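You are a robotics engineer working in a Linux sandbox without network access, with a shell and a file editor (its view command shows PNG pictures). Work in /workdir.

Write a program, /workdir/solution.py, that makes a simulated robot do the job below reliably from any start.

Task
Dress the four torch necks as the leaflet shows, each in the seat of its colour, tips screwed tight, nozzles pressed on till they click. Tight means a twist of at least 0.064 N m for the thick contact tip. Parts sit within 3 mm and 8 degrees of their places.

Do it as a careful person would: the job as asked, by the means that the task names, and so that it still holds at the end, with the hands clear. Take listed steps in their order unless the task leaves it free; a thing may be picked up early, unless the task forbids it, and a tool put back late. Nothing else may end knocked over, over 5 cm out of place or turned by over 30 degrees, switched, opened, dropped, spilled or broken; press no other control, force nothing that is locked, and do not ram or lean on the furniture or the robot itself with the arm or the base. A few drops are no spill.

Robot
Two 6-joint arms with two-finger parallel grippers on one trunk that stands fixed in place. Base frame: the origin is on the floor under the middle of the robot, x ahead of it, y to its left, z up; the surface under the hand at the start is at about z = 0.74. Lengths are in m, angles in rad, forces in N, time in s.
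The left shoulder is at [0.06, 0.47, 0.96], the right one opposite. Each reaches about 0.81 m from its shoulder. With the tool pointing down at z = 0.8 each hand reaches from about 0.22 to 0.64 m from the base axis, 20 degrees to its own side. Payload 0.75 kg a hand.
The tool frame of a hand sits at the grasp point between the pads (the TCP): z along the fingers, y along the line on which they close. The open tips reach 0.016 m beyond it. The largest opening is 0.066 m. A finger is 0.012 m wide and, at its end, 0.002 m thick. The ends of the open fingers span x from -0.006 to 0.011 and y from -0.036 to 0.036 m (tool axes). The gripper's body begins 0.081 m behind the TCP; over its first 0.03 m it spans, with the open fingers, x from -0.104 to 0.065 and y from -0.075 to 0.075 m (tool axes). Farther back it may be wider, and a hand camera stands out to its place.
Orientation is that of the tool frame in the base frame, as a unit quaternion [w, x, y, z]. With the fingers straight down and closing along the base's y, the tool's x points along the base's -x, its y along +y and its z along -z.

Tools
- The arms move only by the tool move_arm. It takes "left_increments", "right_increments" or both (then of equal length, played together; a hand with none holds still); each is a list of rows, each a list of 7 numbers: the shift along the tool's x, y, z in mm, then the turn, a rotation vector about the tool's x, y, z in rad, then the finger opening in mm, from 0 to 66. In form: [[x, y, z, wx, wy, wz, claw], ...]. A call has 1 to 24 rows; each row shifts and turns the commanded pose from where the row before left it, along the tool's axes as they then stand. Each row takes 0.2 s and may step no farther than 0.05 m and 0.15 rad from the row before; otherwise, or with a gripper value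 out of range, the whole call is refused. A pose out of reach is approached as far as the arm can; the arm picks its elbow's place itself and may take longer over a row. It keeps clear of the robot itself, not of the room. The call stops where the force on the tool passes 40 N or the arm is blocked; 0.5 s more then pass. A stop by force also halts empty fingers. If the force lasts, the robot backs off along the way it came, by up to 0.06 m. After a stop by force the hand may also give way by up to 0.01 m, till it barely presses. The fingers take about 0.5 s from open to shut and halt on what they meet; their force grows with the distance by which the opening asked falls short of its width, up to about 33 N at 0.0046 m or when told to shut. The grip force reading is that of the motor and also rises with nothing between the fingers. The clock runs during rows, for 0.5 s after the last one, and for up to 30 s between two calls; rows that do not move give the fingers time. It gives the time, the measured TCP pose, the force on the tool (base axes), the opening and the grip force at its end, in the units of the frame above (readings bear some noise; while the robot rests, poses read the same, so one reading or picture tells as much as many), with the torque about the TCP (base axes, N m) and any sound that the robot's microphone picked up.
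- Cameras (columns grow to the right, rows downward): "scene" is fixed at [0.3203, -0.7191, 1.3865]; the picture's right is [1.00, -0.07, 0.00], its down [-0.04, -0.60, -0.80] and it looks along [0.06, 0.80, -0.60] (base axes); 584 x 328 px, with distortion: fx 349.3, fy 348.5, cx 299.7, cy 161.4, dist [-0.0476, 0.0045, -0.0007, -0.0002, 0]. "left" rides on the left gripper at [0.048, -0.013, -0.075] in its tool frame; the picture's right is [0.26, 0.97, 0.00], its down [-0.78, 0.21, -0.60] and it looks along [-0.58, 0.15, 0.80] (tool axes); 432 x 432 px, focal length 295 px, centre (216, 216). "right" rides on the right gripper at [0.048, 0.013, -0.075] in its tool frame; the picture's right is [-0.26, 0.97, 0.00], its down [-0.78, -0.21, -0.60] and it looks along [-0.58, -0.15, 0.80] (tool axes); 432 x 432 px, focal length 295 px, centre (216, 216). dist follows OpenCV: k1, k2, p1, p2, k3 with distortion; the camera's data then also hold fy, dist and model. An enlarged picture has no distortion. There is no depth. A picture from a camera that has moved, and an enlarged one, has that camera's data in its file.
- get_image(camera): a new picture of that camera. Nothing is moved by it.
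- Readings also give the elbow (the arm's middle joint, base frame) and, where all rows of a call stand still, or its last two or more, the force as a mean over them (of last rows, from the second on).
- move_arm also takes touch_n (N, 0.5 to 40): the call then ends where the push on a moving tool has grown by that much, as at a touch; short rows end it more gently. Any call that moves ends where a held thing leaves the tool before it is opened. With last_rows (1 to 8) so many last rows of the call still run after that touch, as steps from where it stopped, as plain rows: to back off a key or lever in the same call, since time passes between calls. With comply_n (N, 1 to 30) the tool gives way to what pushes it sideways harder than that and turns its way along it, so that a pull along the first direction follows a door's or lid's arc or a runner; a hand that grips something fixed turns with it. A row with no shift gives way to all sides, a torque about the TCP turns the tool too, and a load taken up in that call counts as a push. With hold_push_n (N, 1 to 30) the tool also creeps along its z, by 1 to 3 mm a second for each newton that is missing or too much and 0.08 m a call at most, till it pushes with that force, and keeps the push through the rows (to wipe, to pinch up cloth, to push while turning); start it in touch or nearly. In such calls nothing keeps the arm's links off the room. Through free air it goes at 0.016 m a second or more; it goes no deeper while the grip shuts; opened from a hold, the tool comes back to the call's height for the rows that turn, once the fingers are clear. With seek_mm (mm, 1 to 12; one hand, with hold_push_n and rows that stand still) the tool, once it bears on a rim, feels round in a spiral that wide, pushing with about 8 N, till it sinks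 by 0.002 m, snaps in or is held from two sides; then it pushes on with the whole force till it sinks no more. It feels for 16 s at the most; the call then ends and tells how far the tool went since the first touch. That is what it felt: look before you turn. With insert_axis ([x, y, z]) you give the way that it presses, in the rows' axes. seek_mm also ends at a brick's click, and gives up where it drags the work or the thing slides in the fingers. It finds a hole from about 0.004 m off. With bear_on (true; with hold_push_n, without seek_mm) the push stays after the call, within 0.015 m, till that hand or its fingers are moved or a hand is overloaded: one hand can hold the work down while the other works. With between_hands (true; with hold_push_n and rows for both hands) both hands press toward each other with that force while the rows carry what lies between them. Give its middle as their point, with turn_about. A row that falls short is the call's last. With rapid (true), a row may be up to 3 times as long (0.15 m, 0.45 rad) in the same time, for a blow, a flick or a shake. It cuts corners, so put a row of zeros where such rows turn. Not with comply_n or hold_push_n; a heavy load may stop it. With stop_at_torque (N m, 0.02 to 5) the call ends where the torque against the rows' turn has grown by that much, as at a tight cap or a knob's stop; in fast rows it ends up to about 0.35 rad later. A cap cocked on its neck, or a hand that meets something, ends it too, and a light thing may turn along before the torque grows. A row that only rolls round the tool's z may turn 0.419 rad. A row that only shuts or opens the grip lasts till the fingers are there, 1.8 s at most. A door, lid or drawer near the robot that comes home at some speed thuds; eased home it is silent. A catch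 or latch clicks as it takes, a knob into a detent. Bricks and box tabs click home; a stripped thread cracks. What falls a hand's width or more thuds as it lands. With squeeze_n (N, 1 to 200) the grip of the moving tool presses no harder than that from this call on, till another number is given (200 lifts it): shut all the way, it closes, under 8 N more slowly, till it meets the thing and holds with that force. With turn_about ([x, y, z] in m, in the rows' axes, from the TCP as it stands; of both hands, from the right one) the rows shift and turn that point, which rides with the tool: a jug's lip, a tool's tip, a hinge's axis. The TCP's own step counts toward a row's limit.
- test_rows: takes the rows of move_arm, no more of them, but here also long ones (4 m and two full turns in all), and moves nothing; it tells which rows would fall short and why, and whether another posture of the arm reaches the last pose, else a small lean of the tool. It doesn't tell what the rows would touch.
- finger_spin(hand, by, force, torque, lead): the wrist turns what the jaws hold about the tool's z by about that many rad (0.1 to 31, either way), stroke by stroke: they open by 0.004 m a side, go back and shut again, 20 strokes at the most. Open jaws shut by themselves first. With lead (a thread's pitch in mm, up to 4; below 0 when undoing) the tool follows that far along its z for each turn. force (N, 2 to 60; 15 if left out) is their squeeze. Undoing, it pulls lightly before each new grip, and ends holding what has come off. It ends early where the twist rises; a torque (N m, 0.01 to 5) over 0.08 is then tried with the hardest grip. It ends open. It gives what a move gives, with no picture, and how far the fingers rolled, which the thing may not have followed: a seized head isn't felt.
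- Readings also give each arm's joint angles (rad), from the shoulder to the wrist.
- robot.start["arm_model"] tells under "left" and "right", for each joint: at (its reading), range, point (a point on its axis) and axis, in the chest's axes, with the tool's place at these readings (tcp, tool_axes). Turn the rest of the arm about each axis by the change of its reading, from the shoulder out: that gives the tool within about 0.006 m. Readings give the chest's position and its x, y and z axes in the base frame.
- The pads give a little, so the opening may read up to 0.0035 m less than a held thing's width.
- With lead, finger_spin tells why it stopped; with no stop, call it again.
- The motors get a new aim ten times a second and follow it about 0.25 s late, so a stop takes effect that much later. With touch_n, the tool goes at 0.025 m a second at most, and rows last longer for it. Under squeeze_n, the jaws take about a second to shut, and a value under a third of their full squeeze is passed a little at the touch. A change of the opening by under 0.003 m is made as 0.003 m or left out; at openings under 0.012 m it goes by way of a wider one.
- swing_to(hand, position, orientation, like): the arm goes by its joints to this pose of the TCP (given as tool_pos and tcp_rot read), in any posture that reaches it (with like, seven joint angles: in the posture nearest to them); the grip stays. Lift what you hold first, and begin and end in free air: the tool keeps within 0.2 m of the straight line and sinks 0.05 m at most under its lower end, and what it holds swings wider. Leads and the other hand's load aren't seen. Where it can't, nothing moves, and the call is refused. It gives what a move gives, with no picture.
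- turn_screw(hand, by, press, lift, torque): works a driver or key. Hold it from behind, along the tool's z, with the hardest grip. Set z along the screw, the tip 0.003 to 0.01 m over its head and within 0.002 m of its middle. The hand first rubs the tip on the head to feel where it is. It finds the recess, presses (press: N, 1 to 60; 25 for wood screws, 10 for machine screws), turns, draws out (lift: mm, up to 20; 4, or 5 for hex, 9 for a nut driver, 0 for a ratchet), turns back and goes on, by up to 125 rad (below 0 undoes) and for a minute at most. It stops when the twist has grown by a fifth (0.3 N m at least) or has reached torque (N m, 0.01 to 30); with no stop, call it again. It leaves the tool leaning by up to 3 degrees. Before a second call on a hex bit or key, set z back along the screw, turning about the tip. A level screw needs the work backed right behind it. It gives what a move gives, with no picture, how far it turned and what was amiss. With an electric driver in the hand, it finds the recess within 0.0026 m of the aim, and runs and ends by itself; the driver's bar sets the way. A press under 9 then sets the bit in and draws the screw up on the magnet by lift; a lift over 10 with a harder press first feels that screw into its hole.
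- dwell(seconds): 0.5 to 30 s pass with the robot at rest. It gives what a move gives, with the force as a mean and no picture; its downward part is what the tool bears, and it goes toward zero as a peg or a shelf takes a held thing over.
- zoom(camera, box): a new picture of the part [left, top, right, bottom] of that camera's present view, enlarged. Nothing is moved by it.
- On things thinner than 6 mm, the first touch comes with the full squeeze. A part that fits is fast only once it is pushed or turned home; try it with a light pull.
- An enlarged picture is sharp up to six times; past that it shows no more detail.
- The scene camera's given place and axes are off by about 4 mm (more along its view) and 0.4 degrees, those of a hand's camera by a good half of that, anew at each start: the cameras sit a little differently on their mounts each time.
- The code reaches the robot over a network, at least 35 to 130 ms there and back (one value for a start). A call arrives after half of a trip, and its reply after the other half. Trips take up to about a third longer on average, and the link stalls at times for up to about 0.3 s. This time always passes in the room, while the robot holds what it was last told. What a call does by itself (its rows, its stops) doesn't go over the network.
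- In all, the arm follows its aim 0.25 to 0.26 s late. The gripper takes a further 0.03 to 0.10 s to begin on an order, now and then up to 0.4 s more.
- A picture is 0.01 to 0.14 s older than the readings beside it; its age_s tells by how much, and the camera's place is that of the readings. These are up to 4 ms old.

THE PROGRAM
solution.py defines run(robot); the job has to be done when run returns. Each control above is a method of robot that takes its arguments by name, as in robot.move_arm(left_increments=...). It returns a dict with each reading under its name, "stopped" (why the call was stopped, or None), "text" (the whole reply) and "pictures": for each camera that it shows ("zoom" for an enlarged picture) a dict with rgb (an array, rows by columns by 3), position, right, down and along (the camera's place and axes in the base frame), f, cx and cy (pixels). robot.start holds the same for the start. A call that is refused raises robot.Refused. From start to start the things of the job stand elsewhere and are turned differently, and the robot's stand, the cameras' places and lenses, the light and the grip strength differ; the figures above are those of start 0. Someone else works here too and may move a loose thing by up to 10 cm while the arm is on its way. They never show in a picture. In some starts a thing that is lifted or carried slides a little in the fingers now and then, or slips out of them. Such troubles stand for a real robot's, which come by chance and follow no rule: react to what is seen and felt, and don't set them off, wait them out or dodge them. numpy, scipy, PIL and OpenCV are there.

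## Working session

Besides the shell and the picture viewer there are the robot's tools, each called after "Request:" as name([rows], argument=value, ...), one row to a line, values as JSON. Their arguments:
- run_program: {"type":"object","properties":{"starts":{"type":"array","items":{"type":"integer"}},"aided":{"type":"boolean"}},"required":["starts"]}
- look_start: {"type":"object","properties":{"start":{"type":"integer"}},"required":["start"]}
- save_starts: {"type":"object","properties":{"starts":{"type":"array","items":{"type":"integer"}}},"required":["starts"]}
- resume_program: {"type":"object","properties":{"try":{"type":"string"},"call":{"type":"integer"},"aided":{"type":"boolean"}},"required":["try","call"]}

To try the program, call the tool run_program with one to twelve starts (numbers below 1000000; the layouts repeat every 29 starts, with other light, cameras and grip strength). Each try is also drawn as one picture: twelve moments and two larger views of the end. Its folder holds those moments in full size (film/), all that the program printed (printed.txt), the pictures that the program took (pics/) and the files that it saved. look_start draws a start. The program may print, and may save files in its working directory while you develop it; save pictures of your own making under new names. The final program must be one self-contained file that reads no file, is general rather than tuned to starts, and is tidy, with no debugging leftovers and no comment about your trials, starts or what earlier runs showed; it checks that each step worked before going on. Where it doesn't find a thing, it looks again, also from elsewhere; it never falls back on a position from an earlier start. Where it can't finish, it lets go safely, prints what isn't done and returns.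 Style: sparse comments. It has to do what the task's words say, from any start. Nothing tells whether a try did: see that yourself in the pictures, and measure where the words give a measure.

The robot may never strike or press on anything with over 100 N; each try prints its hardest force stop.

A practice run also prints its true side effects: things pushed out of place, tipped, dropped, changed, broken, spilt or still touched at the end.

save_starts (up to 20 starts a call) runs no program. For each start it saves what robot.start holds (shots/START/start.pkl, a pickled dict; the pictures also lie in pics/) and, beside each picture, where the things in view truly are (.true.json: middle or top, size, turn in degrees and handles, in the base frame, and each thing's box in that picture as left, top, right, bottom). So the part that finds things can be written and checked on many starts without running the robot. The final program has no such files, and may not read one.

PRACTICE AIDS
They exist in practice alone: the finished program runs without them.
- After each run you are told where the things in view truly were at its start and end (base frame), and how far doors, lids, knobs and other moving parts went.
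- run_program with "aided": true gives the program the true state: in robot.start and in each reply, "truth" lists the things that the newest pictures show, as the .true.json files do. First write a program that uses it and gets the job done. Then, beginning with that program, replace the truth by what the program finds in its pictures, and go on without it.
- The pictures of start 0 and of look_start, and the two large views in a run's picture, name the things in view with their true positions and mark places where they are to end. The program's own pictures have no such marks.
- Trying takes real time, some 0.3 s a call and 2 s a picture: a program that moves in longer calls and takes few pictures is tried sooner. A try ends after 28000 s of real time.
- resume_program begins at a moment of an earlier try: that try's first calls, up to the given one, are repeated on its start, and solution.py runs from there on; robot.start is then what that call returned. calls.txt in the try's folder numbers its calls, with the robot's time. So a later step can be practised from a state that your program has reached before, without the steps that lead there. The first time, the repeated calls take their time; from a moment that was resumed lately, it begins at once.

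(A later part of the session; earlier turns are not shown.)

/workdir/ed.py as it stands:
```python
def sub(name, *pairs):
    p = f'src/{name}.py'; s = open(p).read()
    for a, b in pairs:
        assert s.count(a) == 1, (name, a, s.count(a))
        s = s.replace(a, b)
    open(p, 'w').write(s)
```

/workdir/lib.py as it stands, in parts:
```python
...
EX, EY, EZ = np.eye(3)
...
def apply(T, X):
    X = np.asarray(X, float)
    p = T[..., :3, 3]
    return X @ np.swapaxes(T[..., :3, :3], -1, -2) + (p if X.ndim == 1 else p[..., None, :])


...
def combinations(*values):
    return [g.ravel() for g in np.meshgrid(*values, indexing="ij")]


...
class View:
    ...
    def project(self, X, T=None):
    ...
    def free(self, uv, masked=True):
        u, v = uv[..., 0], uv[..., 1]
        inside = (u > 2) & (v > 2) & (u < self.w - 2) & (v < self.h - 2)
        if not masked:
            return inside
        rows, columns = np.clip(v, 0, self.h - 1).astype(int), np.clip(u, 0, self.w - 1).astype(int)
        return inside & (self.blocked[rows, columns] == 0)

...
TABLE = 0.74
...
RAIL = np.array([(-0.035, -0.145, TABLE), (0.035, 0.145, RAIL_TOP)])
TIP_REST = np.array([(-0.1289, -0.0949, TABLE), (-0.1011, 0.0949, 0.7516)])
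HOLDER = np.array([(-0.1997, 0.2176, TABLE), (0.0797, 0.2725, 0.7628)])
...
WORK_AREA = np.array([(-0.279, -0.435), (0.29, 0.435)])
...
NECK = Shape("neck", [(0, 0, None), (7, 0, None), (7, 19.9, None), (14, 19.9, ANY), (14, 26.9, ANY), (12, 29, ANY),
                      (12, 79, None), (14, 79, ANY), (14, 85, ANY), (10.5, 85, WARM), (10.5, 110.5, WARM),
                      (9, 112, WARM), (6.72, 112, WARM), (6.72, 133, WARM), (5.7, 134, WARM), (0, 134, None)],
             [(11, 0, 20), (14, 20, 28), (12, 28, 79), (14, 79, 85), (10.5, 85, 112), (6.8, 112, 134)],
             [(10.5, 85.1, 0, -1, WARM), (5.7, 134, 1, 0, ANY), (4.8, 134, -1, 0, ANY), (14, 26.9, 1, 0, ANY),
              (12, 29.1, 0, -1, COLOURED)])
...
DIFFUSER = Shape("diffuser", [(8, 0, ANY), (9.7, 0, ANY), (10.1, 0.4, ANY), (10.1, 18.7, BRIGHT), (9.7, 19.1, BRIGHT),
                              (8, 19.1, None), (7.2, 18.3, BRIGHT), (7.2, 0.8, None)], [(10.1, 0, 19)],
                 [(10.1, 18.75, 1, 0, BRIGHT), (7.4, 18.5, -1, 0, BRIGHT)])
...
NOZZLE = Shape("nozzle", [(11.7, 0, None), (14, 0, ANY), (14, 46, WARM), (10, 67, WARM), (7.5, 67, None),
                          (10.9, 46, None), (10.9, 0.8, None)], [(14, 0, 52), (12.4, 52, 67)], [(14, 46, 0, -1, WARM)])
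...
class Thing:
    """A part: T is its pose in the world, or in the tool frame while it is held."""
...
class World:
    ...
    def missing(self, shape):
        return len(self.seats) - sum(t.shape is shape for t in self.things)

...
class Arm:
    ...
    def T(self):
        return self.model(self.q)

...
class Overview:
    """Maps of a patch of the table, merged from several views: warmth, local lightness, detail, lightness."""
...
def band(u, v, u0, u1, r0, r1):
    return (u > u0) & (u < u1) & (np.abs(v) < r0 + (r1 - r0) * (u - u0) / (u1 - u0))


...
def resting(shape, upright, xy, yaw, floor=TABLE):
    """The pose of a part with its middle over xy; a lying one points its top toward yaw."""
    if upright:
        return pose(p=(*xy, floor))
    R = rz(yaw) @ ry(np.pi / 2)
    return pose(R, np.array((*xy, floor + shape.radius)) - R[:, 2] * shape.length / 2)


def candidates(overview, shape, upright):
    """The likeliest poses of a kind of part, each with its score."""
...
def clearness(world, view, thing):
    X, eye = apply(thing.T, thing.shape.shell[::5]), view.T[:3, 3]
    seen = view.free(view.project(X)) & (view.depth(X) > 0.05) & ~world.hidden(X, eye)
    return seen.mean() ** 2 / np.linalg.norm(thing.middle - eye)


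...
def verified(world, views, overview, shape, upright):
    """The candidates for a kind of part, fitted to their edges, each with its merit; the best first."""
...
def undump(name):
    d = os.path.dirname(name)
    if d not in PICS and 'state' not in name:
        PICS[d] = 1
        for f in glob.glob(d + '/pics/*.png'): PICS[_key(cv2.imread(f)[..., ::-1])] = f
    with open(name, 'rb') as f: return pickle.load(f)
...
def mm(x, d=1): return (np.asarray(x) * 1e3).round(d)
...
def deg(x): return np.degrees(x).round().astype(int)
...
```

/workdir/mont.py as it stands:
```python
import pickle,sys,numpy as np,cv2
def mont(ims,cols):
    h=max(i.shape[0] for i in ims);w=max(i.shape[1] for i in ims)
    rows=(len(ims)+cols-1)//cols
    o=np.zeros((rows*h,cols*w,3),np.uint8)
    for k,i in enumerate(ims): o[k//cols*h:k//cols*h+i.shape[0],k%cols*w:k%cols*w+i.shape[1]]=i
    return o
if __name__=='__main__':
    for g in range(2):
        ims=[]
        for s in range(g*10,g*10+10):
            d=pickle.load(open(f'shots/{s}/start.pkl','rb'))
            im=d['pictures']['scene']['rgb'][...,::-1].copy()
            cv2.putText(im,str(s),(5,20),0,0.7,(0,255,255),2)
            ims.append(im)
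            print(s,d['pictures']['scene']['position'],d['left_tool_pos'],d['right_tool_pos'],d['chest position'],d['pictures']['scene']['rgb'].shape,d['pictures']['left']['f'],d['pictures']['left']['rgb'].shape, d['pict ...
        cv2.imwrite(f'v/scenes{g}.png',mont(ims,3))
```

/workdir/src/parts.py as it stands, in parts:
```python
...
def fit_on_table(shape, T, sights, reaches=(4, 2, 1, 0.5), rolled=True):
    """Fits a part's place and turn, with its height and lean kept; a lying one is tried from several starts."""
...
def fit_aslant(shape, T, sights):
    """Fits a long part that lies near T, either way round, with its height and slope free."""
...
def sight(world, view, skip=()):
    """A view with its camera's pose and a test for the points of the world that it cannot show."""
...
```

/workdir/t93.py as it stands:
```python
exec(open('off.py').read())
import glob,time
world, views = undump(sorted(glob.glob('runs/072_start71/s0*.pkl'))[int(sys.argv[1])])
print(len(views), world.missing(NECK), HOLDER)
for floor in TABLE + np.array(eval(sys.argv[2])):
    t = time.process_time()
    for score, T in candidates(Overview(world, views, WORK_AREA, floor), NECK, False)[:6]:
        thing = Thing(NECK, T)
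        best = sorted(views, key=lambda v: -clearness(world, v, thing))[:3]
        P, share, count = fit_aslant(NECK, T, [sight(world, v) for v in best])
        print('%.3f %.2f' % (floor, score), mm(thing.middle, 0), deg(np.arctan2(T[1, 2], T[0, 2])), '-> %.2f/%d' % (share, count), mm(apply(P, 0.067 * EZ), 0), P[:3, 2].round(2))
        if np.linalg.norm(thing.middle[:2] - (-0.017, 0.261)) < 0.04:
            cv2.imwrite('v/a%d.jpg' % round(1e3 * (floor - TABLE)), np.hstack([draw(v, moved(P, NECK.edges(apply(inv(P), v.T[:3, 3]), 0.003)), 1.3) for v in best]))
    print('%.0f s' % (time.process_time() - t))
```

```bash
cd /workdir && sed -n 88,330p src/job.py; ls runs/073_start101/ runs/072_start71 | head -60; (timeout 100 python t93.py 2 "(0.024,)")
```

```text
        self.world.leaflet = find_leaflet(self.views) or self.world.leaflet
        read_colours(self.world, self.views)
        self.survey(self.views)
        self.views = []

    def survey(self, views=()):
        """Finds the loose parts anew; while some are missing, it looks from other places too."""
        before, views = self.world.loose(), list(views)
        for targets, distances in ((OVERVIEW * (not views), (0.33,)), (CORNERS, (0.24, 0.28))):
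            for arm in sorted(self.arms, key=lambda arm: arm is not self.busy):
                views += self.sweep(arm, targets, distances)
            self.world.things = [t for t in self.world.things if t.station]
            find_parts(self.world, views, 1.25)
            self.search_stations()
            if not any(self.world.missing(shape) for shape in LEVELS):
                break
        self.search_necks()
        find_parts(self.world, views, 0.9)
        self.world.phantoms = [t for t in self.world.phantoms if t.station and self.world.missing(t.shape)]
        for thing in self.world.things:
            if thing.shape is NECK and not thing.colour:
                thing.colour = min({s.colour for s in self.world.seats} - {t.colour for t in self.world.things})
        for thing in self.world.loose():
            for old in before:
                if old.shape is thing.shape and old.turn_known and np.linalg.norm(old.middle - thing.middle) < 0.004:
                    thing.T, thing.turn_known = old.T, True
        self.stale = False

    def search_stations(self):
        """Looks whether a missing part has come to rest on a station."""
        for station in self.world.seats + self.world.pockets:
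            shape = (list(LEVELS) + [None])[len(self.world.stack(station))]
            if shape and self.world.missing(shape) and (station.is_seat or shape is NECK):
                thing = fitted_on(station, shape)
                self.world.things.append(thing)
                if not self.seen_on_station(thing, looks=1):
                    self.world.things.remove(thing)

    def search_necks(self):
        """Looks whether a missing part hangs askew on a neck."""
        for shape, seat in itertools.product(list(LEVELS)[1:], self.world.seats):
            if self.world.missing(shape) and self.world.stack(seat) and not self.part_on(seat, NOZZLE):
                (clear, _, rest), thing = LEVELS[shape], fitted_on(seat, shape)
                arm = self.face(thing, (0.15, 0.2, 0.26), (0.7, 0.9, 1.1))
                views = [arm.picture(), arm.close_up(thing.middle + (clear - rest) / 2 * EZ, shape.length + 0.07)]
                sights, heights = [sight(self.world, v) for v in views], np.arange(rest, clear, 0.007)
                fit = fit_askew(shape, self.locate(seat, views), heights, (0.1, 0.4, 0.9), sights)
                known = self.part_on(seat, shape) and np.linalg.norm((fit[0] - thing.T)[:3, 3]) < 0.006
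                if fit[1] > 0.6 and support(fit) > 70 and not known:
                    self.world.things.append(Thing(shape, fit[0]))

    def holder(self):
        return next((arm for arm in self.arms if arm.held), None)

    def part_on(self, station, shape):
        return next((t for t in self.world.stack(station) if t.shape is shape), None)

    def clear_corners(self):
        """Moves one of the parts that the seated necks would shut in; tells whether there was one."""
        later, kinds = copy.copy(self.world), list(LEVELS)
        for thing in self.world.loose():
            later.things = [t for t in self.world.loose() if kinds.index(t.shape) >= kinds.index(thing.shape)]
            later.things += [fitted_on(seat, shape) for seat in self.world.seats for shape in kinds]
            poses = [thing.T] if thing.turn_known else [thing.T, thing.T @ pose(rx(np.pi), thing.shape.length * EZ)]
            if max(taking_costs(later, self.arms, thing, P).min() for P in poses) < 1.3:
                continue
            now, then = (self.way_to_move(world, thing) for world in (self.world, later))
            if now.cost < then.cost + 0.3 * (thing.middle[0] > 0) + (then.end is not None) - 0.1:
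                (self.relocate if thing.turn_known else self.inspect)(thing)
                return True
        return False

    def seat_of(self, neck):
        return next(s for s in self.world.seats if s.colour == neck.colour)

    def next_neck(self):
        """Takes one step toward having the necks in their seats; tells whether there was any to take."""
        arm, necks = self.holder(), [t for t in self.world.things if t.shape is NECK]
        self.routes = routes = self.routes or NeckRoutes(self.world, self.arms)
        taken = [t.station for t in necks if t.station]
        if arm:
            neck = arm.held
            self.check_hold(arm, [arm.picture()])
            if not neck.turn_known:
                self.travel(arm, arm.rest)
                raise Setback(f"the foot of the {neck} cannot be made out")
            standing = routes.costs(self.seat_of(neck), taken)[2]
            costs, flips = putting_stances(self.world, arm, routes.stations)
            costs = costs + np.tile(standing, 2) + [[99 * (s in taken)] for s in routes.stations]
            i, j = cheapest(costs + self.noise(costs.shape))
            self.put(arm, routes.stations[i], AZIMUTHS[j], flips[i, j])
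            return True
        if self.world.missing(NECK):
            self.stale = True
            raise Setback("a neck is missing")
        for neck in necks:
            if not neck.station:
                self.fetch(NECK, [np.minimum(routes.costs(self.seat_of(neck), taken)[1].mean(-1) / 5, 5)])
                return True
            if neck.station.is_seat and not neck.home:
                self.press_again(neck)
                return True
        left = {t.station: t for t in necks if t.station is not self.seat_of(t)}
        if not left:
            return False
        begun = [s for s, t in left.items() if t.turn_known]
        goals, seated = {s: self.seat_of(t) for s, t in left.items()}, [s for s in taken if s not in left]
        start = (begun or routes.best_order(goals, seated)[1])[0]
        neck = left[start]
        held = routes.costs(self.seat_of(neck), [s for s in taken if s is not start])[1]
        turn_ = round(np.arctan2(neck.T[1, 0], neck.T[0, 0]) / AZIMUTHS[1])
        later = held[..., (turn_ - np.arange(72)) % 36] if neck.turn_known else held.mean(-1, keepdims=True)
        costs, flips = np.stack([station_stances(self.world, arm, NECK, start, GRASPS[NECK]) for arm in self.arms], 1)
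        k = cheapest(costs + later + self.noise(costs.shape))
        T = pose(rz(AZIMUTHS[k[2]]), neck.T[:3, 3]) @ GRASPS[NECK][k[1]]
        self.take(neck, Hold(0, self.arms[k[0]], T, flips[k], 2 * NECK.radius + 0.005))
        return True

    def fetch(self, shape, wanted):
        """Takes a loose part so that it can go to a station; wanted is the cost of that [station, arm, grasp].

        If no part lies right for that, one is moved instead.
        """
        parts = [t for t in self.world.loose(shape) if t.aloft] or self.world.loose(shape)
        for thing in parts:
            if not thing.turn_known:
                self.inspect(thing)
        if not parts:
            self.stale = True
            raise Setback(f"a {shape.name} is missing")
        costs = np.array([taking_costs(self.world, self.arms, t, t.T) for t in parts])[:, None] + wanted
        costs += self.noise(costs.shape)
        pairs = np.minimum(costs.min((2, 3)), 6)
        for i, j in sorted(zip(*linear_sum_assignment(pairs)), key=pairs.__getitem__):
            thing = parts[i]
            if pairs[i, j] < min(2.5 + self.doubt, 6):
                a, g = cheapest(costs[i, j])
                T, opening = direct_grasps(shape, thing.T)[g], 2 * shape.radius + 0.007
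                cost, flip = stances(self.world, self.arms[a], T, opening, [thing])
                k = (cost + self.noise(len(T))).argmin()
                self.take(thing, Hold(0, self.arms[a], T[k], flip[k], opening))
                thing.turn_known = shape is not NECK
                return j
            if self.relocate(thing, wanted[j]):
                return j
        raise Setback(f"no {shape.name} can be got at")

    def next_part(self, shape, below):
        """Takes one step toward having a part of this kind home on each neck; tells whether there was any to take."""
        arm = self.holder()
        seats = [s for s in self.world.seats if self.part_on(s, below) and not self.part_on(s, shape)]
        if arm:
            self.check_hold(arm, [arm.picture()])
            costs, flips = putting_stances(self.world, arm, seats)
            costs += self.noise(costs.shape) + [[0.8 * (s is not self.goal)] for s in seats]
            if costs.min() < 5:
                i, j = cheapest(costs)
                self.put(arm, seats[i], AZIMUTHS[j], flips[i, j])
            else:
                self.set_down(arm)
            return True
        for thing in self.world.things:
            if thing.shape is shape and thing.station and not thing.home:
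                (self.screw if shape is TIP else self.press_again)(thing)
                return True
        if seats:
            wanted = [[station_stances(self.world, a, shape, s, GRASPS[shape], AZIMUTHS[::2])[0].min(-1)
                       for a in self.arms] for s in seats]
            self.goal = seats[self.fetch(shape, np.array(wanted))]
        return bool(seats)

    def recover(self):
        """Frees the hand after a setback."""
        arm = self.busy
        if arm is None:
            return
        if arm.slipped:
            arm.held, self.stale = None, True
        if not arm.held and arm.claw < 30:
            arm.grip(arm.reading("opening") + 0.012)
        if room(self.world, arm, arm.q, held=arm.held) < 0.012:
            self.withdraw(arm)

    def persist(self, step, shape=None):
        """Repeats a step for parts of one kind till there is nothing left to it; starts afresh after each setback."""
        self.doubt = failed = 0
        for _ in range(60):
            try:
                if self.trouble:
                    self.recover()
                if (arm := self.holder()) and (arm.held.shape is not shape or self.stale or failed % 4 == 3):
                    self.set_down(arm)
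                if self.stale:
                    self.survey()
                if not step():
                    return
                self.trouble, self.doubt, failed = None, max(self.doubt - 0.5, 0), 0
            except FAILURES as setback:
                print("setback:", setback)
                self.trouble, self.doubt, failed = setback, self.doubt + 1, failed + 1
                if self.doubt > 7:
                    break
        raise Setback(str(self.trouble or "the work does not get on"))

    def review(self):
        """Looks at all nozzles once more; tells whether one needed another push."""
        for seat in self.world.seats:
            if nozzle := self.part_on(seat, NOZZLE):
                self.confirm(nozzle)
        return self.next_part(NOZZLE, TIP)

    def work(self):
        self.persist(self.get_bearings)
        with contextlib.suppress(Setback):
            self.persist(self.clear_corners)
        self.persist(self.next_neck, NECK)
        for below, shape in zip(LEVELS, list(LEVELS)[1:]):
            self.persist(functools.partial(self.next_part, shape, below), shape)
        self.persist(self.review, NOZZLE)

    def wind_up(self):
        """Lays down what is still held and takes the hands away."""
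        for _ in range(4):
            try:
                self.recover()
                if self.holder():
                    self.set_down(self.holder())
                return self.park()
            except FAILURES as setback:
                print("setback:", setback)
                self.doubt += 1

    def report(self):
        done = [(t.shape, t.station) for t in self.world.things if t.home and t.colour in (None, t.station.colour)]
        undone = [f"the {shape.name} on {seat}" for shape in LEVELS for seat in self.world.seats
                  if (shape, seat) not in done]
        print("Not done: " + ", ".join(undone) if undone else "All four necks are dressed.")


def run(robot):
    job = Job(robot)
    try:
        job.work()
runs/072_start71:
calls.txt
f0082_table98.jpg
f0082_table98.pkl
f0093_hand.jpg
f0093_hand.pkl
f0105_table87.jpg
f0105_table87.pkl
f0107_table81.jpg
f0107_table81.pkl
f0118_hand.jpg
f0118_hand.pkl
f0133_table80.jpg
f0133_table80.pkl
f0136_table76.jpg
f0136_table76.pkl
f0147_table81.jpg
f0147_table81.pkl
f0194_table52.jpg
f0194_table52.pkl
f0204_hand.jpg
f0204_hand.pkl
f0216_table78.jpg
f0216_table78.pkl
f0218_table43.jpg
f0218_table43.pkl
f0227_hand.jpg
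f0227_hand.pkl
f0240_table80.jpg
f0240_table80.pkl
f0243_table73.jpg
f0243_table73.pkl
f0252_hand.jpg
f0252_hand.pkl
f0265_table55.jpg
f0265_table55.pkl
f0268_refit.jpg
f0268_refit.pkl
f0281_hand.jpg
f0281_hand.pkl
f0282_hand.jpg
f0282_hand.pkl
f0286_hand.jpg
f0286_hand.pkl
f0287_hand.jpg
f0287_hand.pkl
f0287_locate.jpg
f0287_locate.pkl
f0298_hand.jpg
f0298_hand.pkl
f0300_hand.jpg
f0300_hand.pkl
f0304_confirm.jpg
f0304_confirm.pkl
f0304_locate.jpg
f0304_locate.pkl
f0306_refit.jpg
f0306_refit.pkl
f0315_hand.jpg
f0315_hand.pkl
21 1 [[-0.1997  0.2176  0.74  ]
 [ 0.0797  0.2725  0.7628]]
0.764 0.51 [  54. -417.  778.] 0 -> 0.12/464 [  69. -422.  775.] [-0.93 -0.13 -0.36]
0.764 0.45 [  93. -348.  778.] 0 -> 0.12/681 [ 105. -351.  780.] [-0.97  0.02 -0.23]
0.764 0.42 [  27. -348.  778.] 0 -> 0.13/740 [  11. -357.  763.] [-0.97  0.14  0.22]
0.764 0.37 [-213. -351.  778.] 0 -> 0.13/570 [-226. -359.  764.] [-0.96 -0.08 -0.25]
0.764 0.36 [ -73. -340.  778.] 0 -> 0.20/651 [ -87. -339.  770.] [-0.98 -0.01 -0.21]
0.764 0.34 [-180. -345.  778.] 0 -> 0.16/763 [-178. -345.  774.] [-0.99 -0.06 -0.1 ]
11 s
```

```bash
cd /workdir && sed -n 1,130p src/parts.py; grep -v "^ *$" runs/073_start101/printed.txt | tail -30
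```

```text
def fit_shape(shape, sights, place, spread, reaches, extra=None, start=0):
    """Fits place(x) to the part's edges. A sight is a view, its camera's pose and a test for hidden points.

    Reaches are in mm. Gives the pose, the share of edge points found where expected, and their number.
    """
    x, share, count = np.zeros(len(spread)) + start, 0, 0
    for reach in reaches:
        found, T, count = [], place(x), 0
        for view, camera, hidden in sights:
            eye = camera[:3, 3]
            pixel = np.linalg.norm(apply(T, shape.length / 2 * EZ) - eye) / view.f[0]
            E = shape.edges(apply(inv(T), eye), max(0.001, 1.5 * pixel))
            if extra:
                E = np.vstack([E, extra(apply(inv(T), eye))])
            W = moved(T, E)
            seen = view.free(view.project(W[:, :3], camera), hidden is None)
            if hidden:
                seen &= ~hidden(W[:, :3], eye)
            i, uv, n = view.find_edges(W[seen], max(1.5, 1e-3 * reach / pixel), camera, False)
            found.append((view, camera, E[seen][i, :3], uv, n, max(0.6 * pixel, 2e-4, 3e-4 * reach) / pixel))
            count += seen.sum()
        if sum(len(f[2]) for f in found) < 8:
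            return T, 0, count

        def residuals(y):
            P = place(y)
            return np.concatenate([((v.project(apply(P, X), c) - uv) * n).sum(1) / s for v, c, X, uv, n, s in found])
        x, r, _ = solve(residuals, x, spread, 0, 1, 3)
        share = (np.abs(r) < 1.3).sum() / count
    return place(x), share, count


def support(fit):
    """How many more edge points a fit has found than chance would."""
    return (fit[1] - 0.35) * fit[2]


def fit_on_table(shape, T, sights, reaches=(4, 2, 1, 0.5), rolled=True):
    """Fits a part's place and turn, with its height and lean kept; a lying one is tried from several starts."""
    middle, upright = apply(T, shape.length / 2 * EZ), abs(T[2, 2]) > 0.8
    pivot = apply(T, 0.056 * EZ) if shape is NOZZLE else middle

    def fit(along, aside, yaw):
        start = pivot + along * T[:3, 2] + aside * np.cross(EZ, T[:3, 2])

        def place(x):
            return pose(rz(yaw + x[2]), start + (x[0], x[1], 0)) @ shifted(T, -pivot)
        return fit_shape(shape, sights, place, [0.006, 0.006, 1e-6 if upright else 0.3], reaches)
    yaws = (0.4, -0.4, 0.8, -0.8, 1.2, -1.2, 1.6) if shape is DIFFUSER else (-0.2, 0.2, -0.4, 0.4)
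    starts = [(0, 0, 0), (-0.006, 0, 0), (0.006, 0, 0)] + [(0, 0, yaw) for yaw in yaws]
    starts += [(0, aside, 0) for aside in (-0.006, 0.006, -0.012, 0.012)] * rolled
    return max((fit(*start) for start in starts[:1 if upright else None]), key=support)


def fit_aslant(shape, T, sights):
    """Fits a long part that lies near T, either way round, with its height and slope free."""
    middle, yaw = apply(T, shape.length / 2 * EZ), np.arctan2(T[1, 2], T[0, 2])

    def fit(turn_, slope, along):
        def place(x):
            R = rz(yaw + turn_ + x[3]) @ ry(np.pi / 2 + x[4])
            return pose(R, middle + x[:3] + (along - shape.length / 2) * R[:, 2])
        return fit_shape(shape, sights, place, [0.01] * 3 + [0.3] * 2, (8, 4, 2, 1.5), start=(0, 0, 0, 0, slope))
    return max(map(fit, *combinations((0, np.pi), (-0.25, 0, 0.25), (-0.012, 0, 0.012))), key=support)


def foot_edges(eye):
    """The outline of a neck's foot, a box with rounded edges."""
    E = box_outline((-0.0059, -0.0079, 0.001), (0.0059, 0.0079, 0.019), eye, WARM, (18, 22, 20))
    E = E[E[:, 2] < 0.0185]
    out = np.cross(E[:, 3:6], E[:, :3] - eye)
    E[:, 6:9] = out / np.linalg.norm(out, axis=1)[:, None] * np.sign((out * E[:, 6:9]).sum(1))[:, None]
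    E[:, :3] += 0.001 * E[:, 6:9]
    return E[~behind_post(E[:, :3], eye, (0, 0), 0.0146, 0.0196, 0.027)]


def fit_in_hand(shape, T, views, reaches, spread=0.004, extra=None):
    """Fits a held part's pose in the tool frame; the pads keep it near their middle plane."""
    sights = [(v, v.arm.mount, lambda X, eye, v=v: behind_fingers(X, eye, v.opening)) for v in views]
    pivot = apply(T, np.clip(apply(inv(T), 0.008 * EZ)[2], 0, shape.length) * EZ)
    across = unit(np.cross(T[:3, 2], EY + 1e-6 * EX))

    def place(x):
        R = rot(x[3] * EY) @ rot(x[4] * across) @ rot(x[5] * T[:3, 2])
        return pose(p=pivot + x[:3]) @ pose(R) @ shifted(T, -pivot)

    def fit(along=0, aside=0, swing=0):
        x, _, z = along * T[:3, 2] + aside * across
        spreads = [spread, 0.001, spread, 25 * spread, 0.04, 0.2 if extra else 1e-6]
        return fit_shape(shape, sights, place, spreads, reaches, extra, (x, 0, z, swing, 0, 0))
    fits = [fit()]
    if fits[0][1] < 0.75 and not extra:
        slides, swing = (np.arange(-0.03, 0.007, 0.006), 0.2) if shape is NECK else ((-0.005, 0, 0.005), 0.35)
        fits += map(fit, *combinations(slides, (-0.005, 0, 0.005), (-swing, 0, swing)))
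    return max(fits, key=lambda f: f[1] - 0.002 * np.sum((offset(T, f[0]) * (250, 250, 250, 5, 5, 5)) ** 2))


class Stack:
    """The upper end of a neck with what is on it, to be fitted as one."""

    length = 0.24

    def __init__(self, parts):
        self.parts = [(t.shape, pose(p=LEVELS[t.shape][2] * EZ)) for t in parts]

    def edges(self, eye, pitch):
        E = []
        for shape, T in self.parts:
            own = moved(T, shape.edges(eye - T[:3, 3], pitch))
            hidden = [other.covers(P, own[:, :3], eye) for other, P in self.parts if other is not shape]
            E.append(own[~np.any(hidden + [own[:, 2] < 0.078], 0)])
        return np.vstack(E)


class Socket:
    """The mouth of an empty seat and its label, in the frame of a neck that stands in it."""

    length = 2 * FOOT

    @staticmethod
    def edges(eye, pitch):
        mouth, label = FOOT * EZ, LABELS[0] - SEATS[0] + FOOT * EZ
        return np.vstack([rect_edge(mouth, 0.0075, 0.0097, DARK, 14, 16), rect_edge(label, 0.0076, 0.0201, DARK, 6, 16),
                          rect_edge(label, 0.0057, 0.0182, BRIGHT, 6, 16)])


def fit_shifted(shape, T, sights, spread, reaches=(3, 1.5, 0.8, 0.5)):
    """Fits a place near T, from several starts; the farther off a fit ends, the more edges it has to find."""
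setback: stopped in row 4 (left hand): the held thing left the tool; the commanded pose is now the measured one
setback: the green neck is not where it was seen
setback: a neck is missing
setback: a neck is missing
setback: a neck is missing
setback: a neck is missing
setback: a neck is missing
setback: a neck is missing
giving up: a neck is missing
Not done: the neck on the white seat, the neck on the blue seat, the neck on the red seat, the neck on the green seat, the ring on the white seat, the ring on the blue seat, the ring on the red seat, the ring on the green seat, the diffuser on the white seat, the diffuser on the blue seat, the diffuser on the red seat, the diffuser on the green seat, the tip on the white seat, the tip on the blue seat, the tip on the red seat, the tip on the green seat, the nozzle on the white seat, the nozzle on the blue seat, the nozzle on the red seat, the nozzle on the green seat
```

```bash
cd /workdir && cat > t94.py <<'E'
exec(open('off.py').read())
import glob,time
fs=sorted(glob.glob('runs/072_start71/s0*.pkl')); print(fs)
world, views = undump(fs[2])
truth=np.array((-0.017,0.261,0.778))
thing=Thing(NECK,resting(NECK,False,truth[:2],0,0.7628))
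best = sorted(views, key=lambda v: -clearness(world, v, thing))[:4]
out=[]
for v in best:
    im=np.clip(v.rgb,0,255).astype(np.uint8)[...,::-1].copy(); uv=v.project(truth[None])[0]
    cv2.circle(im,(int(uv[0]),int(uv[1])),5,(0,255,255),1); out.append(im)
cv2.imwrite('v/a.jpg',np.hstack(out))
for floor in TABLE+np.array((0,0.012,0.024)):
    o=Overview(world, views, np.array([[-0.12,0.16],[0.08,0.36]]), floor)
    print(floor,[(round(float(s),2),mm(Thing(NECK,T).middle,0),deg(np.arctan2(T[1,2],T[0,2]))) for s,T in candidates(o,NECK,False)])
t=time.process_time()
for yaw in np.arange(0,3.14,0.26):
    P,share,count=fit_aslant(NECK,resting(NECK,False,truth[:2],yaw,0.7628),[sight(world,v) for v in best[:3]])
    print(deg(yaw),round(share,2),count,mm(apply(P,0.067*EZ),0),P[:3,2].round(2))
print(time.process_time()-t)
print([(str(t),mm(t.middle,0)) for t in world.things if t.shape is NECK])
E
timeout 100 python t94.py; ls runs/073_start101/pics | tail -5; ls runs/073_start101/pics | wc -l
```

```text
['runs/072_start71/s0077.pkl', 'runs/072_start71/s0192.pkl', 'runs/072_start71/s0461.pkl', 'runs/072_start71/s0544.pkl', 'runs/072_start71/s0626.pkl', 'runs/072_start71/s0708.pkl', 'runs/072_start71/s0789.pkl', 'runs/072_start71/s0873.pkl', 'runs/072_start71/s0959.pkl']
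0.74 []
0.752 []
0.764 []
0 0.36 998 [-17. 261. 777.] [-0.97  0.1  -0.21]
15 0.21 774 [ -5. 264. 778.] [-0.93 -0.24 -0.29]
30 0.15 787 [ -5. 267. 779.] [-0.82 -0.49 -0.29]
45 0.12 792 [-24. 253. 772.] [-0.7  -0.67 -0.26]
60 0.08 686 [ -9. 270. 778.] [-0.44 -0.84 -0.33]
74 0.13 697 [-19. 249. 773.] [-0.17 -0.93 -0.32]
89 0.11 748 [-14. 272. 777.] [-0.04 -0.98 -0.18]
104 0.12 732 [-13. 251. 777.] [ 0.25 -0.93 -0.25]
119 0.11 716 [-11. 249. 774.] [ 0.48 -0.88 -0.02]
134 0.14 750 [-15. 260. 778.] [ 0.69 -0.68 -0.25]
149 0.21 647 [-17. 262. 774.] [ 0.84 -0.46 -0.29]
164 0.81 1111 [-17. 262. 779.] [-0.98  0.19 -0.01]
179 0.41 1005 [-16. 261. 776.] [-0.98  0.12 -0.17]
25.241374162
[('blue neck', array([-165.,  245.,  811.])), ('white neck', array([  0., 108., 819.])), ('green neck', array([   0., -108.,  819.]))]
742_zoom.png
745_left.json
745_left.png
746_zoom.json
746_zoom.png
616
```

View /workdir/v/a.jpg

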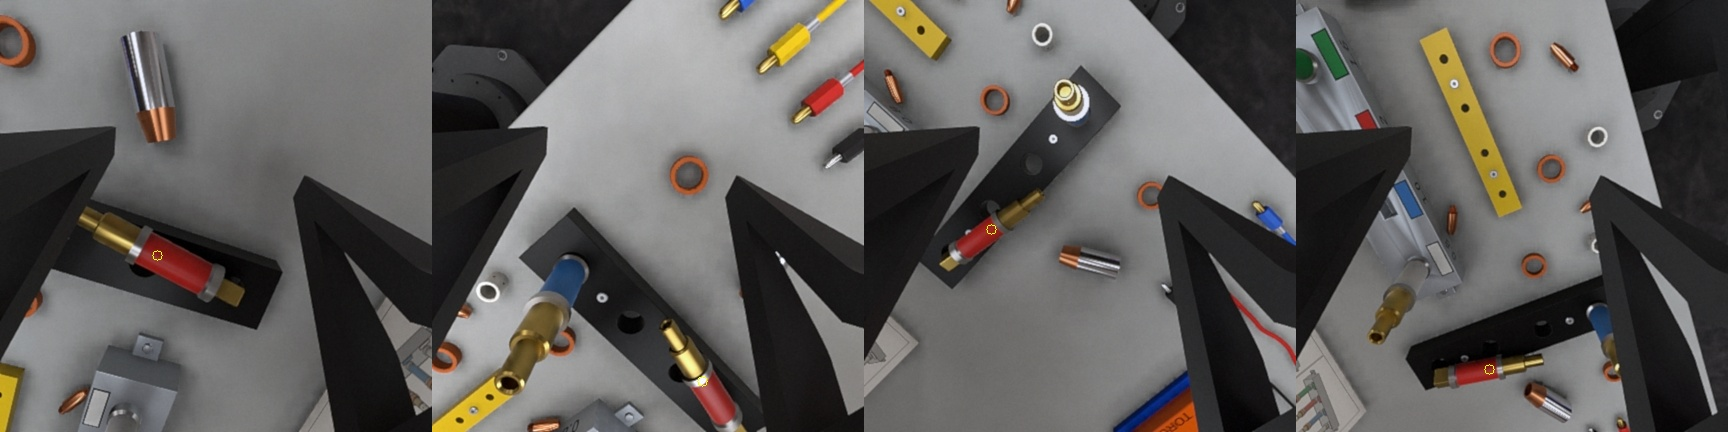

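```bash
cd /workdir && python - <<'E'
from ed import sub
sub('find',
('''def warmth(rgb):
    """How much each pixel looks like copper or like the orange of the rings."""
    r, g, b = np.moveaxis(rgb, -1, 0)
    hue, strength = (g - b) / np.maximum(r - b, 1), np.clip(((r - b) / (r + 12) - 0.16) / 0.16, 0, 1)
    return strength * np.clip((0.68 - hue) / 0.08, 0, 1) * np.clip((hue - 0.06) / 0.06, 0, 1)
''','''def warmth(rgb, reddest=0.06, yellowest=0.68):
    """How much each pixel has a hue in this range; by default that of copper and of the orange rings."""
    r, g, b = np.moveaxis(rgb, -1, 0)
    hue, strength = (g - b) / np.maximum(r - b, 1), np.clip(((r - b) / (r + 12) - 0.16) / 0.16, 0, 1)
    return strength * np.clip((yellowest - hue) / 0.08, 0, 1) * np.clip((hue - reddest) / 0.06, 0, 1)
'''),
('warmth, local lightness, detail, lightness."""','warmth, local lightness, detail, lightness, brass."""'),
('''            layers = np.dstack([warmth(v.rgb), 2.5 * light, np.maximum(6 * detail - 0.4, 0), 2 * (grey - usual)])
''','''            layers = np.dstack([warmth(v.rgb), 2.5 * light, np.maximum(6 * detail - 0.4, 0), 2 * (grey - usual),
                                warmth(v.rgb, 0.56, 1.05)])
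'''),
('''    return 0.014, [(2, 0.9, body), (0, -1, body), (2, -0.9, far & ~near)]
''','''    brass = band(u, v, 12, 60, 9, 6) | band(u, v, -64, -52, 6, 6)
    return 0.016, [(2, 0.4, body), (2, -0.4, far & ~near), (4, 1, brass), (4, -0.7, band(u, v, -38, 2, 11, 11)),
                   (4, -0.7, far & ~near)]
'''),
('6.28 if shape in (NOZZLE, DIFFUSER) else 3.14','6.28 if shape in (NECK, NOZZLE, DIFFUSER) else 3.14'),
('''            best = sorted(views, key=lambda v: -clearness(world, v, thing))[:3]
            fitted, share, _ = fit_on_table(shape, T, [sight(world, v) for v in best], (4, 2, 1.5), False)
''','''            sights = [sight(world, v) for v in sorted(views, key=lambda v: -clearness(world, v, thing))[:3]]
            fitted, share, _ = fit = fit_on_table(shape, T, sights, (4, 2, 1.5), False)
            if shape is NECK and score > 0.45:
                fitted, share, _ = max(fit, fit_aslant(shape, T, sights), key=support)
'''))
sub('parts',
('''    """Fits a long part that lies near T, either way round, with its height and slope free."""''','''    """Fits a long part that lies near T, with its height and slope free."""'''),
('combinations((0, np.pi), (-0.25, 0, 0.25), (-0.012, 0, 0.012))','combinations((-0.15, 0.15), (-0.25, 0, 0.25), (-0.008, 0.008))'))
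E
cat off.py | head -20; cat > t95.py <<'E'
exec(open('off.py').read())
import glob,time
for f in sys.argv[1:]:
    world, views = undump(f)
    t=time.process_time()
    print(f,len(views),world.missing(NECK))
    world.things=[t_ for t_ in world.things if t_.station]
    tops = [(box[:, :2] + [[-0.03], [0.03]], box[1, 2]) for box in (RAIL, HOLDER, TIP_REST)]
    for area,floor in [(WORK_AREA,TABLE)]+tops:
        o=Overview(world, views, area, floor)
        print(round(floor,3),'cand',[(round(float(s),2),mm(Thing(NECK,T).middle,0).tolist(),deg(np.arctan2(T[1,2],T[0,2]))) for s,T in candidates(o,NECK,False)[:5]])
        print('   ver',[(round(float(m),2),mm(th.middle,0).tolist(),th.T[:3,2].round(2).tolist()) for m,th in verified(world,views,o,NECK,False)[:3]])
    print('%.0f s'%(time.process_time()-t))
E
(timeout 100 python t95.py runs/072_start71/s0461.pkl > a1.txt 2>&1 &  timeout 100 python t95.py runs/072_start71/s0544.pkl > a2.txt 2>&1; wait); cat a1.txt a2.txt; grep -l "neck is missing\|held thing left" runs/*/printed.txt | tail -30; grep -n "def inspect" -A32 src/skills.py
```

```text
import numpy as np,cv2,pickle,sys
exec(open('/workdir/lib.py').read())
from mont import mont
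def facing(v,X,half,hz,res):
    """rectify onto the vertical plane through X that faces the camera"""
    d=X-v.T[:3,3]; U=unit(np.cross(d,EZ))
    us=np.arange(-half,half,res); zs=np.arange(hz[1],hz[0],-res)
    P=X*(1,1,0)+us[None,:,None]*U+zs[:,None,None]*EZ
    im=np.clip(v.sample(v.rgb,v.project(P),cv2.BORDER_CONSTANT),0,255).astype('u1')[...,::-1].copy()
    for t in np.arange(-np.floor(half/.002),half/.002)*.002:
        k=int(round((t+half)/res)); big=round(t*1000)%10==0; cv2.line(im,(k,0),(k,12 if big else 6),(0,255,255))
        if big: cv2.putText(im,'%d'%round(t*1000),(k-8,24),0,0.35,(0,255,255))
    for t in np.arange(np.ceil(hz[0]/.002),hz[1]/.002)*.002:
        k=int(round((hz[1]-t)/res)); big=round(t*1000)%10==0; cv2.line(im,(0,k),(12 if big else 6,k),(0,255,255))
        if big: cv2.putText(im,'%d'%round(t*1000),(13,k+3),0,0.35,(0,255,255))
    return im
def img(v,s=1): return draw(v,np.zeros((0,10)),s)
def flat(v,X,yaw,hu,hv,res):
    U=rz(yaw)[:,0]; V=rz(yaw)[:,1]
    us=np.arange(-hu,hu,res); vs=np.arange(hv,-hv,-res)
runs/072_start71/s0461.pkl 21 1
0.74 cand [(0.49, [104.0, -351.0, 754.0], np.int64(0)), (0.48, [21.0, -349.0, 754.0], np.int64(0)), (0.47, [71.0, -351.0, 754.0], np.int64(0)), (0.43, [-213.0, -352.0, 754.0], np.int64(0)), (0.4, [-79.0, -349.0, 754.0], np.int64(0))]
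   ver [(0.59, [71.0, -351.0, 754.0], [1.0, 0.0, 0.0]), (0.59, [21.0, -349.0, 754.0], [1.0, 0.0, 0.0]), (0.59, [-123.0, -327.0, 754.0], [0.87, 0.5, 0.0])]
0.772 cand []
   ver []
0.763 cand []
   ver []
0.752 cand []
   ver []
7 s
runs/072_start71/s0544.pkl 21 1
0.74 cand [(0.51, [36.0, -349.0, 754.0], np.int64(0)), (0.5, [89.0, -349.0, 754.0], np.int64(0)), (0.49, [164.0, -349.0, 754.0], np.int64(0)), (0.49, [125.0, -349.0, 754.0], np.int64(0)), (0.42, [57.0, -422.0, 754.0], np.int64(0))]
   ver [(0.65, [164.0, -349.0, 754.0], [1.0, 0.0, 0.0]), (0.65, [125.0, -349.0, 754.0], [1.0, 0.0, 0.0]), (0.64, [89.0, -349.0, 754.0], [1.0, 0.0, 0.0])]
0.772 cand []
   ver []
0.763 cand [(0.35, [-11.0, 272.0, 777.0], np.int64(0)), (0.31, [28.0, 273.0, 777.0], np.int64(0))]
   ver [(0.53, [-11.0, 272.0, 777.0], [1.0, 0.0, 0.0])]
0.752 cand []
   ver []
8 s
runs/036_start1/printed.txt
runs/036_start4/printed.txt
runs/038_start16/printed.txt
runs/038_start7/printed.txt
runs/041_start11/printed.txt
runs/041_start14/printed.txt
runs/041_start15/printed.txt
runs/042_start15/printed.txt
runs/042_start29/printed.txt
runs/042_start33/printed.txt
runs/047_start35/printed.txt
runs/047_start39/printed.txt
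runs/047_start41/printed.txt
runs/047_start43/printed.txt
runs/055_start58/printed.txt
runs/055_start63/printed.txt
runs/055_start65/printed.txt
runs/055_start67/printed.txt
runs/055_start68/printed.txt
runs/058_start71/printed.txt
runs/058_start73/printed.txt
runs/058_start75/printed.txt
runs/058_start87/printed.txt
runs/059_start73/printed.txt
runs/068_start103/printed.txt
runs/068_start93/printed.txt
runs/068_start97/printed.txt
runs/072_start71/printed.txt
runs/073_start101/printed.txt
runs/073_start78/printed.txt
117:    def inspect(self, thing):
118-        """Looks at a lying part from near by."""
119-        arm = self.face(thing, (0.2, 0.26), (0.1, 0.35, 0.6, 0.85))
120-        self.refit(thing, [arm.close_up(thing.middle, thing.shape.length + 0.03)])
121-        thing.turn_known = True
122-
123-    def reach_for(self, thing, hold):
124-        """Brings the open fingers round a part, after a last look at it; gives their pose."""
125-        arm, G, seen = hold.arm, inv(thing.T) @ hold.T, thing.T
126-        openings = hold.opening + np.array((0, 0.004, 0.008, 0.02))
127-        arm.claw = 1e3 * min(widest(self.world, arm, [backed(hold.T, 0.04)], hold.flip, openings, [thing]), 0.066)
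128-        self.travel(arm, arm.reach(backed(hold.T, 0.04), hold.flip))
129-        self.refit(thing, [arm.picture()])
130-        T = thing.T @ G
131-        if np.abs(apply(thing.T, thing.shape.shell) - apply(seen, thing.shape.shell)).max() > 0.005 \
132-                and stances(self.world, arm, T, hold.opening, [thing])[0] == np.inf:
133-            raise Setback(f"the {thing} has moved")
134-        arm.grip(hold.opening and widest(self.world, arm, [T, backed(T, 0.02)], hold.flip, openings[:3], [thing]))
135-        for back, within in ((0.014, 0.001), (0, 0.0012)):
136-            arm.glide(backed(T, back))
137-            arm.home_in(PADS, apply(backed(T, back), PADS), within, tries=3)
138-        if np.linalg.norm((apply(arm.T, PADS) - apply(T, PADS)) / (0.004, 0.004, 0.006)) > 1:
139-            raise Setback(f"the hand does not get to the {thing}")
140-        return T
141-
142-    def take(self, thing, hold):
143-        """Grips a part and lifts it."""
144-        arm, T = hold.arm, self.reach_for(thing, hold)
145-        arm.width, width = arm.clamp(), hold.width or GRIPPED[thing.shape]
146-        if hold.skew and arm.width > width + 0.0008:
147-            self.stale = True
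148-            raise Setback(f"the {thing} does not turn square between the fingers")
149-        if not 0.75 * width < arm.width < width + 0.0025:
```

```bash
cd /workdir && grep -n "lib.py" mk* | head; cat mk; ls -la lib.py src/find.py; cat src/{kin,view,shapes,world,arm,bench,parts,find,plan,skills,job}.py > lib_new.py; head -c 300 lib.py; grep -c "yellowest" lib.py
```

```text
4:cat $S src/dev.py > lib.py
5:cat lib.py "$@" > solution.py; python -m py_compile solution.py
#!/bin/bash
cd /workdir
S=""; for m in kin view shapes world arm bench parts find plan skills job; do [ -f src/$m.py ] && S="$S src/$m.py"; done
cat $S src/dev.py > lib.py
cat lib.py "$@" > solution.py; python -m py_compile solution.py
-rw-r--r-- 1 agent agent 136444 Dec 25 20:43 lib.py
-rw-r--r-- 1 agent agent  12377 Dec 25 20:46 src/find.py
"""Dresses four torch necks: seats them by colour, then fits rings, diffusers, contact tips and nozzles.

Each arm is calibrated against the rail with its own camera. Parts are found and checked by fitting their outlines
to the pictures, and every move is planned against a model of the bench.
"""
im0
```

```bash
cd /workdir && rm lib_new.py; cat src/{kin,view,shapes,world,arm,bench,parts,find,plan,skills,job}.py src/dev.py > lib.py; (timeout 100 python t95.py runs/072_start71/s0461.pkl > a1.txt 2>&1 &  timeout 100 python t95.py runs/072_start71/s0544.pkl > a2.txt 2>&1; wait); cat a1.txt a2.txt; for d in $(grep -l "neck is missing\|held thing left" runs/*/printed.txt | tail -40 | xargs -n1 dirname); do n=$(ls $d/s0*.pkl $d/s1*.pkl 2>/dev/null | wc -l); echo $d $n $(grep -i "held thing left" $d/printed.txt | head -1 | cut -c1-60); done
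```

```text
runs/072_start71/s0461.pkl 21 1
0.74 cand [(0.47, [-222.0, -429.0, 754.0], np.int64(0)), (0.45, [-151.0, -429.0, 754.0], np.int64(180)), (0.33, [-97.0, 284.0, 754.0], np.int64(0)), (0.32, [-25.0, 284.0, 754.0], np.int64(180))]
   ver [(0.65, [-222.0, -429.0, 754.0], [1.0, 0.0, 0.0]), (0.64, [-151.0, -429.0, 754.0], [-1.0, 0.0, 0.0]), (0.44, [-97.0, 284.0, 754.0], [1.0, 0.0, 0.0])]
0.772 cand []
   ver []
0.763 cand [(0.94, [-23.0, 260.0, 777.0], np.int64(165)), (0.82, [-93.0, 278.0, 777.0], np.int64(-15)), (0.58, [10.0, 258.0, 777.0], np.int64(-15)), (0.45, [67.0, 245.0, 777.0], np.int64(165)), (0.44, [67.0, 258.0, 777.0], np.int64(-165))]
   ver [(1.75, [-17.0, 262.0, 778.0], [-0.98, 0.19, -0.01]), (0.93, [10.0, 258.0, 777.0], [0.97, -0.26, 0.0]), (0.61, [67.0, 245.0, 777.0], [-0.97, 0.26, 0.0])]
0.752 cand [(0.72, [-117.0, -104.0, 766.0], np.int64(90)), (0.68, [-117.0, 106.0, 766.0], np.int64(-90)), (0.6, [-141.0, -47.0, 766.0], np.int64(-45)), (0.6, [-90.0, -48.0, 766.0], np.int64(-135)), (0.59, [-141.0, 52.0, 766.0], np.int64(45))]
   ver []
12 s
runs/072_start71/s0544.pkl 21 1
0.74 cand [(0.48, [-225.0, -429.0, 754.0], np.int64(0)), (0.47, [-154.0, -429.0, 754.0], np.int64(180)), (0.35, [-93.0, 282.0, 754.0], np.int64(0)), (0.32, [-19.0, 282.0, 754.0], np.int64(180))]
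   ver [(0.7, [-225.0, -429.0, 754.0], [1.0, 0.0, 0.0]), (0.67, [-154.0, -429.0, 754.0], [-1.0, 0.0, 0.0]), (0.45, [-93.0, 282.0, 754.0], [1.0, 0.0, 0.0])]
0.772 cand []
   ver []
0.763 cand [(0.95, [-23.0, 260.0, 777.0], np.int64(165)), (0.83, [-96.0, 272.0, 777.0], np.int64(0)), (0.6, [7.0, 258.0, 777.0], np.int64(-15)), (0.46, [64.0, 245.0, 777.0], np.int64(165)), (0.43, [61.0, 264.0, 777.0], np.int64(-150))]
   ver [(1.65, [-16.0, 261.0, 778.0], [-0.98, 0.18, -0.01]), (1.0, [-96.0, 272.0, 777.0], [1.0, 0.0, 0.0]), (0.93, [7.0, 258.0, 777.0], [0.97, -0.26, 0.0])]
0.752 cand [(0.68, [-117.0, -105.0, 766.0], np.int64(90)), (0.64, [-111.0, 106.0, 766.0], np.int64(-90)), (0.58, [-88.0, -47.0, 766.0], np.int64(-135)), (0.58, [-141.0, -42.0, 766.0], np.int64(-45)), (0.57, [-139.0, 55.0, 766.0], np.int64(45))]
   ver []
15 s
runs/021_start0 0 >> stopped in row 2 (left hand): the held thing left the
runs/029_start0 0 setback: stopped in row 4 (right hand): the held thing left
runs/036_start1 0 setback: stopped in row 7 (right hand): the held thing left
runs/036_start4 0 setback: stopped in row 4 (right hand): the held thing left
runs/038_start16 0 setback: stopped in row 4 (right hand): the held thing left
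runs/038_start7 0 setback: stopped in row 3 (right hand): the held thing left
runs/041_start11 0 setback: stopped in row 6 (right hand): the held thing left
runs/041_start14 0 setback: stopped in row 6 (right hand): the held thing left
runs/041_start15 0 setback: stopped in row 4 (right hand): the held thing left
runs/042_start15 0 setback: stopped in row 6 (right hand): the held thing left
runs/042_start29 0 setback: stopped in row 5 (left hand): the held thing left t
runs/042_start33 0 setback: stopped in row 5 (right hand): the held thing left
runs/047_start35 0 setback: stopped in row 19 (left hand): the held thing left
runs/047_start39 0 setback: stopped in row 5 (left hand): the held thing left t
runs/047_start41 0
runs/047_start43 0 setback: stopped in row 7 (right hand): the held thing left
runs/055_start58 3 setback: stopped in row 5 (left hand): the held thing left t
runs/055_start63 2 setback: stopped in row 5 (left hand): the held thing left t
runs/055_start65 3 setback: stopped in row 6 (left hand): the held thing left t
runs/055_start67 24 setback: stopped in row 7 (right hand): the held thing left
runs/055_start68 5 setback: stopped in row 6 (left hand): the held thing left t
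runs/058_start71 0 setback: stopped in row 6 (right hand): the held thing left
runs/058_start73 0
runs/058_start75 0 setback: stopped in row 6 (right hand): the held thing left
runs/058_start87 0 setback: stopped in row 9 (left hand): the held thing left t
runs/059_start73 3 setback: stopped in row 6 (left hand): the held thing left t
runs/068_start103 0
runs/068_start93 0 setback: stopped in row 4 (right hand): the held thing left
runs/068_start97 0 setback: stopped in row 1 (left hand): the held thing left t
runs/072_start71 9
runs/073_start101 0 setback: stopped in row 4 (left hand): the held thing left t
runs/073_start78 0 setback: stopped in row 8 (right hand): the held thing left
```

```bash
cd /workdir && cat > t96.py <<'E'
exec(open('off.py').read())
import glob
for f in sorted(glob.glob('runs/05[5-9]_*/s0*.pkl')+glob.glob('runs/06*/s0*.pkl')+glob.glob('runs/07[01]*/s0*.pkl')):
    if '055_start67' in f: continue
    try:
        world, views = undump(f)
        l=[mm(t.middle,0).tolist() for t in world.things if t.shape is NECK and not t.station]
        if l or world.missing(NECK): print(f,len(views),world.missing(NECK),l)
    except Exception as e: print(f,'x',str(e)[:40])
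E
timeout 40 python t96.py; grep -n "held thing" runs/073_start101/calls.txt | head -3; sed -n 1,3p runs/073_start101/calls.txt; ls r*.py; cat r4.py; grep -n "def refit" -A22 src/skills.py
```

```text
1 2.4 s move_arm
2 6.9 s move_arm
3 9.7 s move_arm
r1.py
r2.py
r3.py
r4.py
r5.py
r6.py
r6b.py
r7.py
r8.py
rb.py
rect.py

_run = run
def run(robot):
    _persist = Job.persist
    def stage(s, step, shape=None):
        _persist(s, step, shape)
        if shape is NECK: raise Setback('enough')
    Job.persist = stage
    _lose = Worker.lose
    def lose(s, thing):
        if thing.shape is NECK and STOP: 
            dump('lost.pkl', s); raise KeyError('neck lost')
        _lose(s, thing)
    Worker.lose = lose
    Job.report = lambda s: None
    try: _run(robot)
    except Exception: traceback.print_exc(file=sys.stdout, limit=-1)
    print('cpu %.0f' % time.process_time(), 'calls', len(LOG))
STOP = True
102:    def refit(self, thing, views):
103-        """Places a part anew by close pictures; for a contact tip this also tells which way it points."""
104-        shape, sights = thing.shape, [sight(self.world, v, [thing]) for v in views]
105-        if thing.station:
106-            reaches = (6, 4, 2, 1, 0.5) if shape is NECK else (2, 1, 0.5)
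107-            T, share, _ = fit_shifted(shape, thing.T, sights, [0.003, 0.003, 0.002], reaches)
108-        else:
109-            starts = [thing.T]
110-            if not thing.upright and not thing.turn_known:
111-                starts.append(thing.T @ pose(rx(np.pi), shape.length * EZ))
112-            T, share, _ = max((fit_on_table(shape, P, sights) for P in starts), key=support)
113-        if share < 0.33:
114-            self.lose(thing)
115-        thing.T = T
116-
117-    def inspect(self, thing):
118-        """Looks at a lying part from near by."""
119-        arm = self.face(thing, (0.2, 0.26), (0.1, 0.35, 0.6, 0.85))
120-        self.refit(thing, [arm.close_up(thing.middle, thing.shape.length + 0.03)])
121-        thing.turn_known = True
122-
123-    def reach_for(self, thing, hold):
124-        """Brings the open fingers round a part, after a last look at it; gives their pose."""
```

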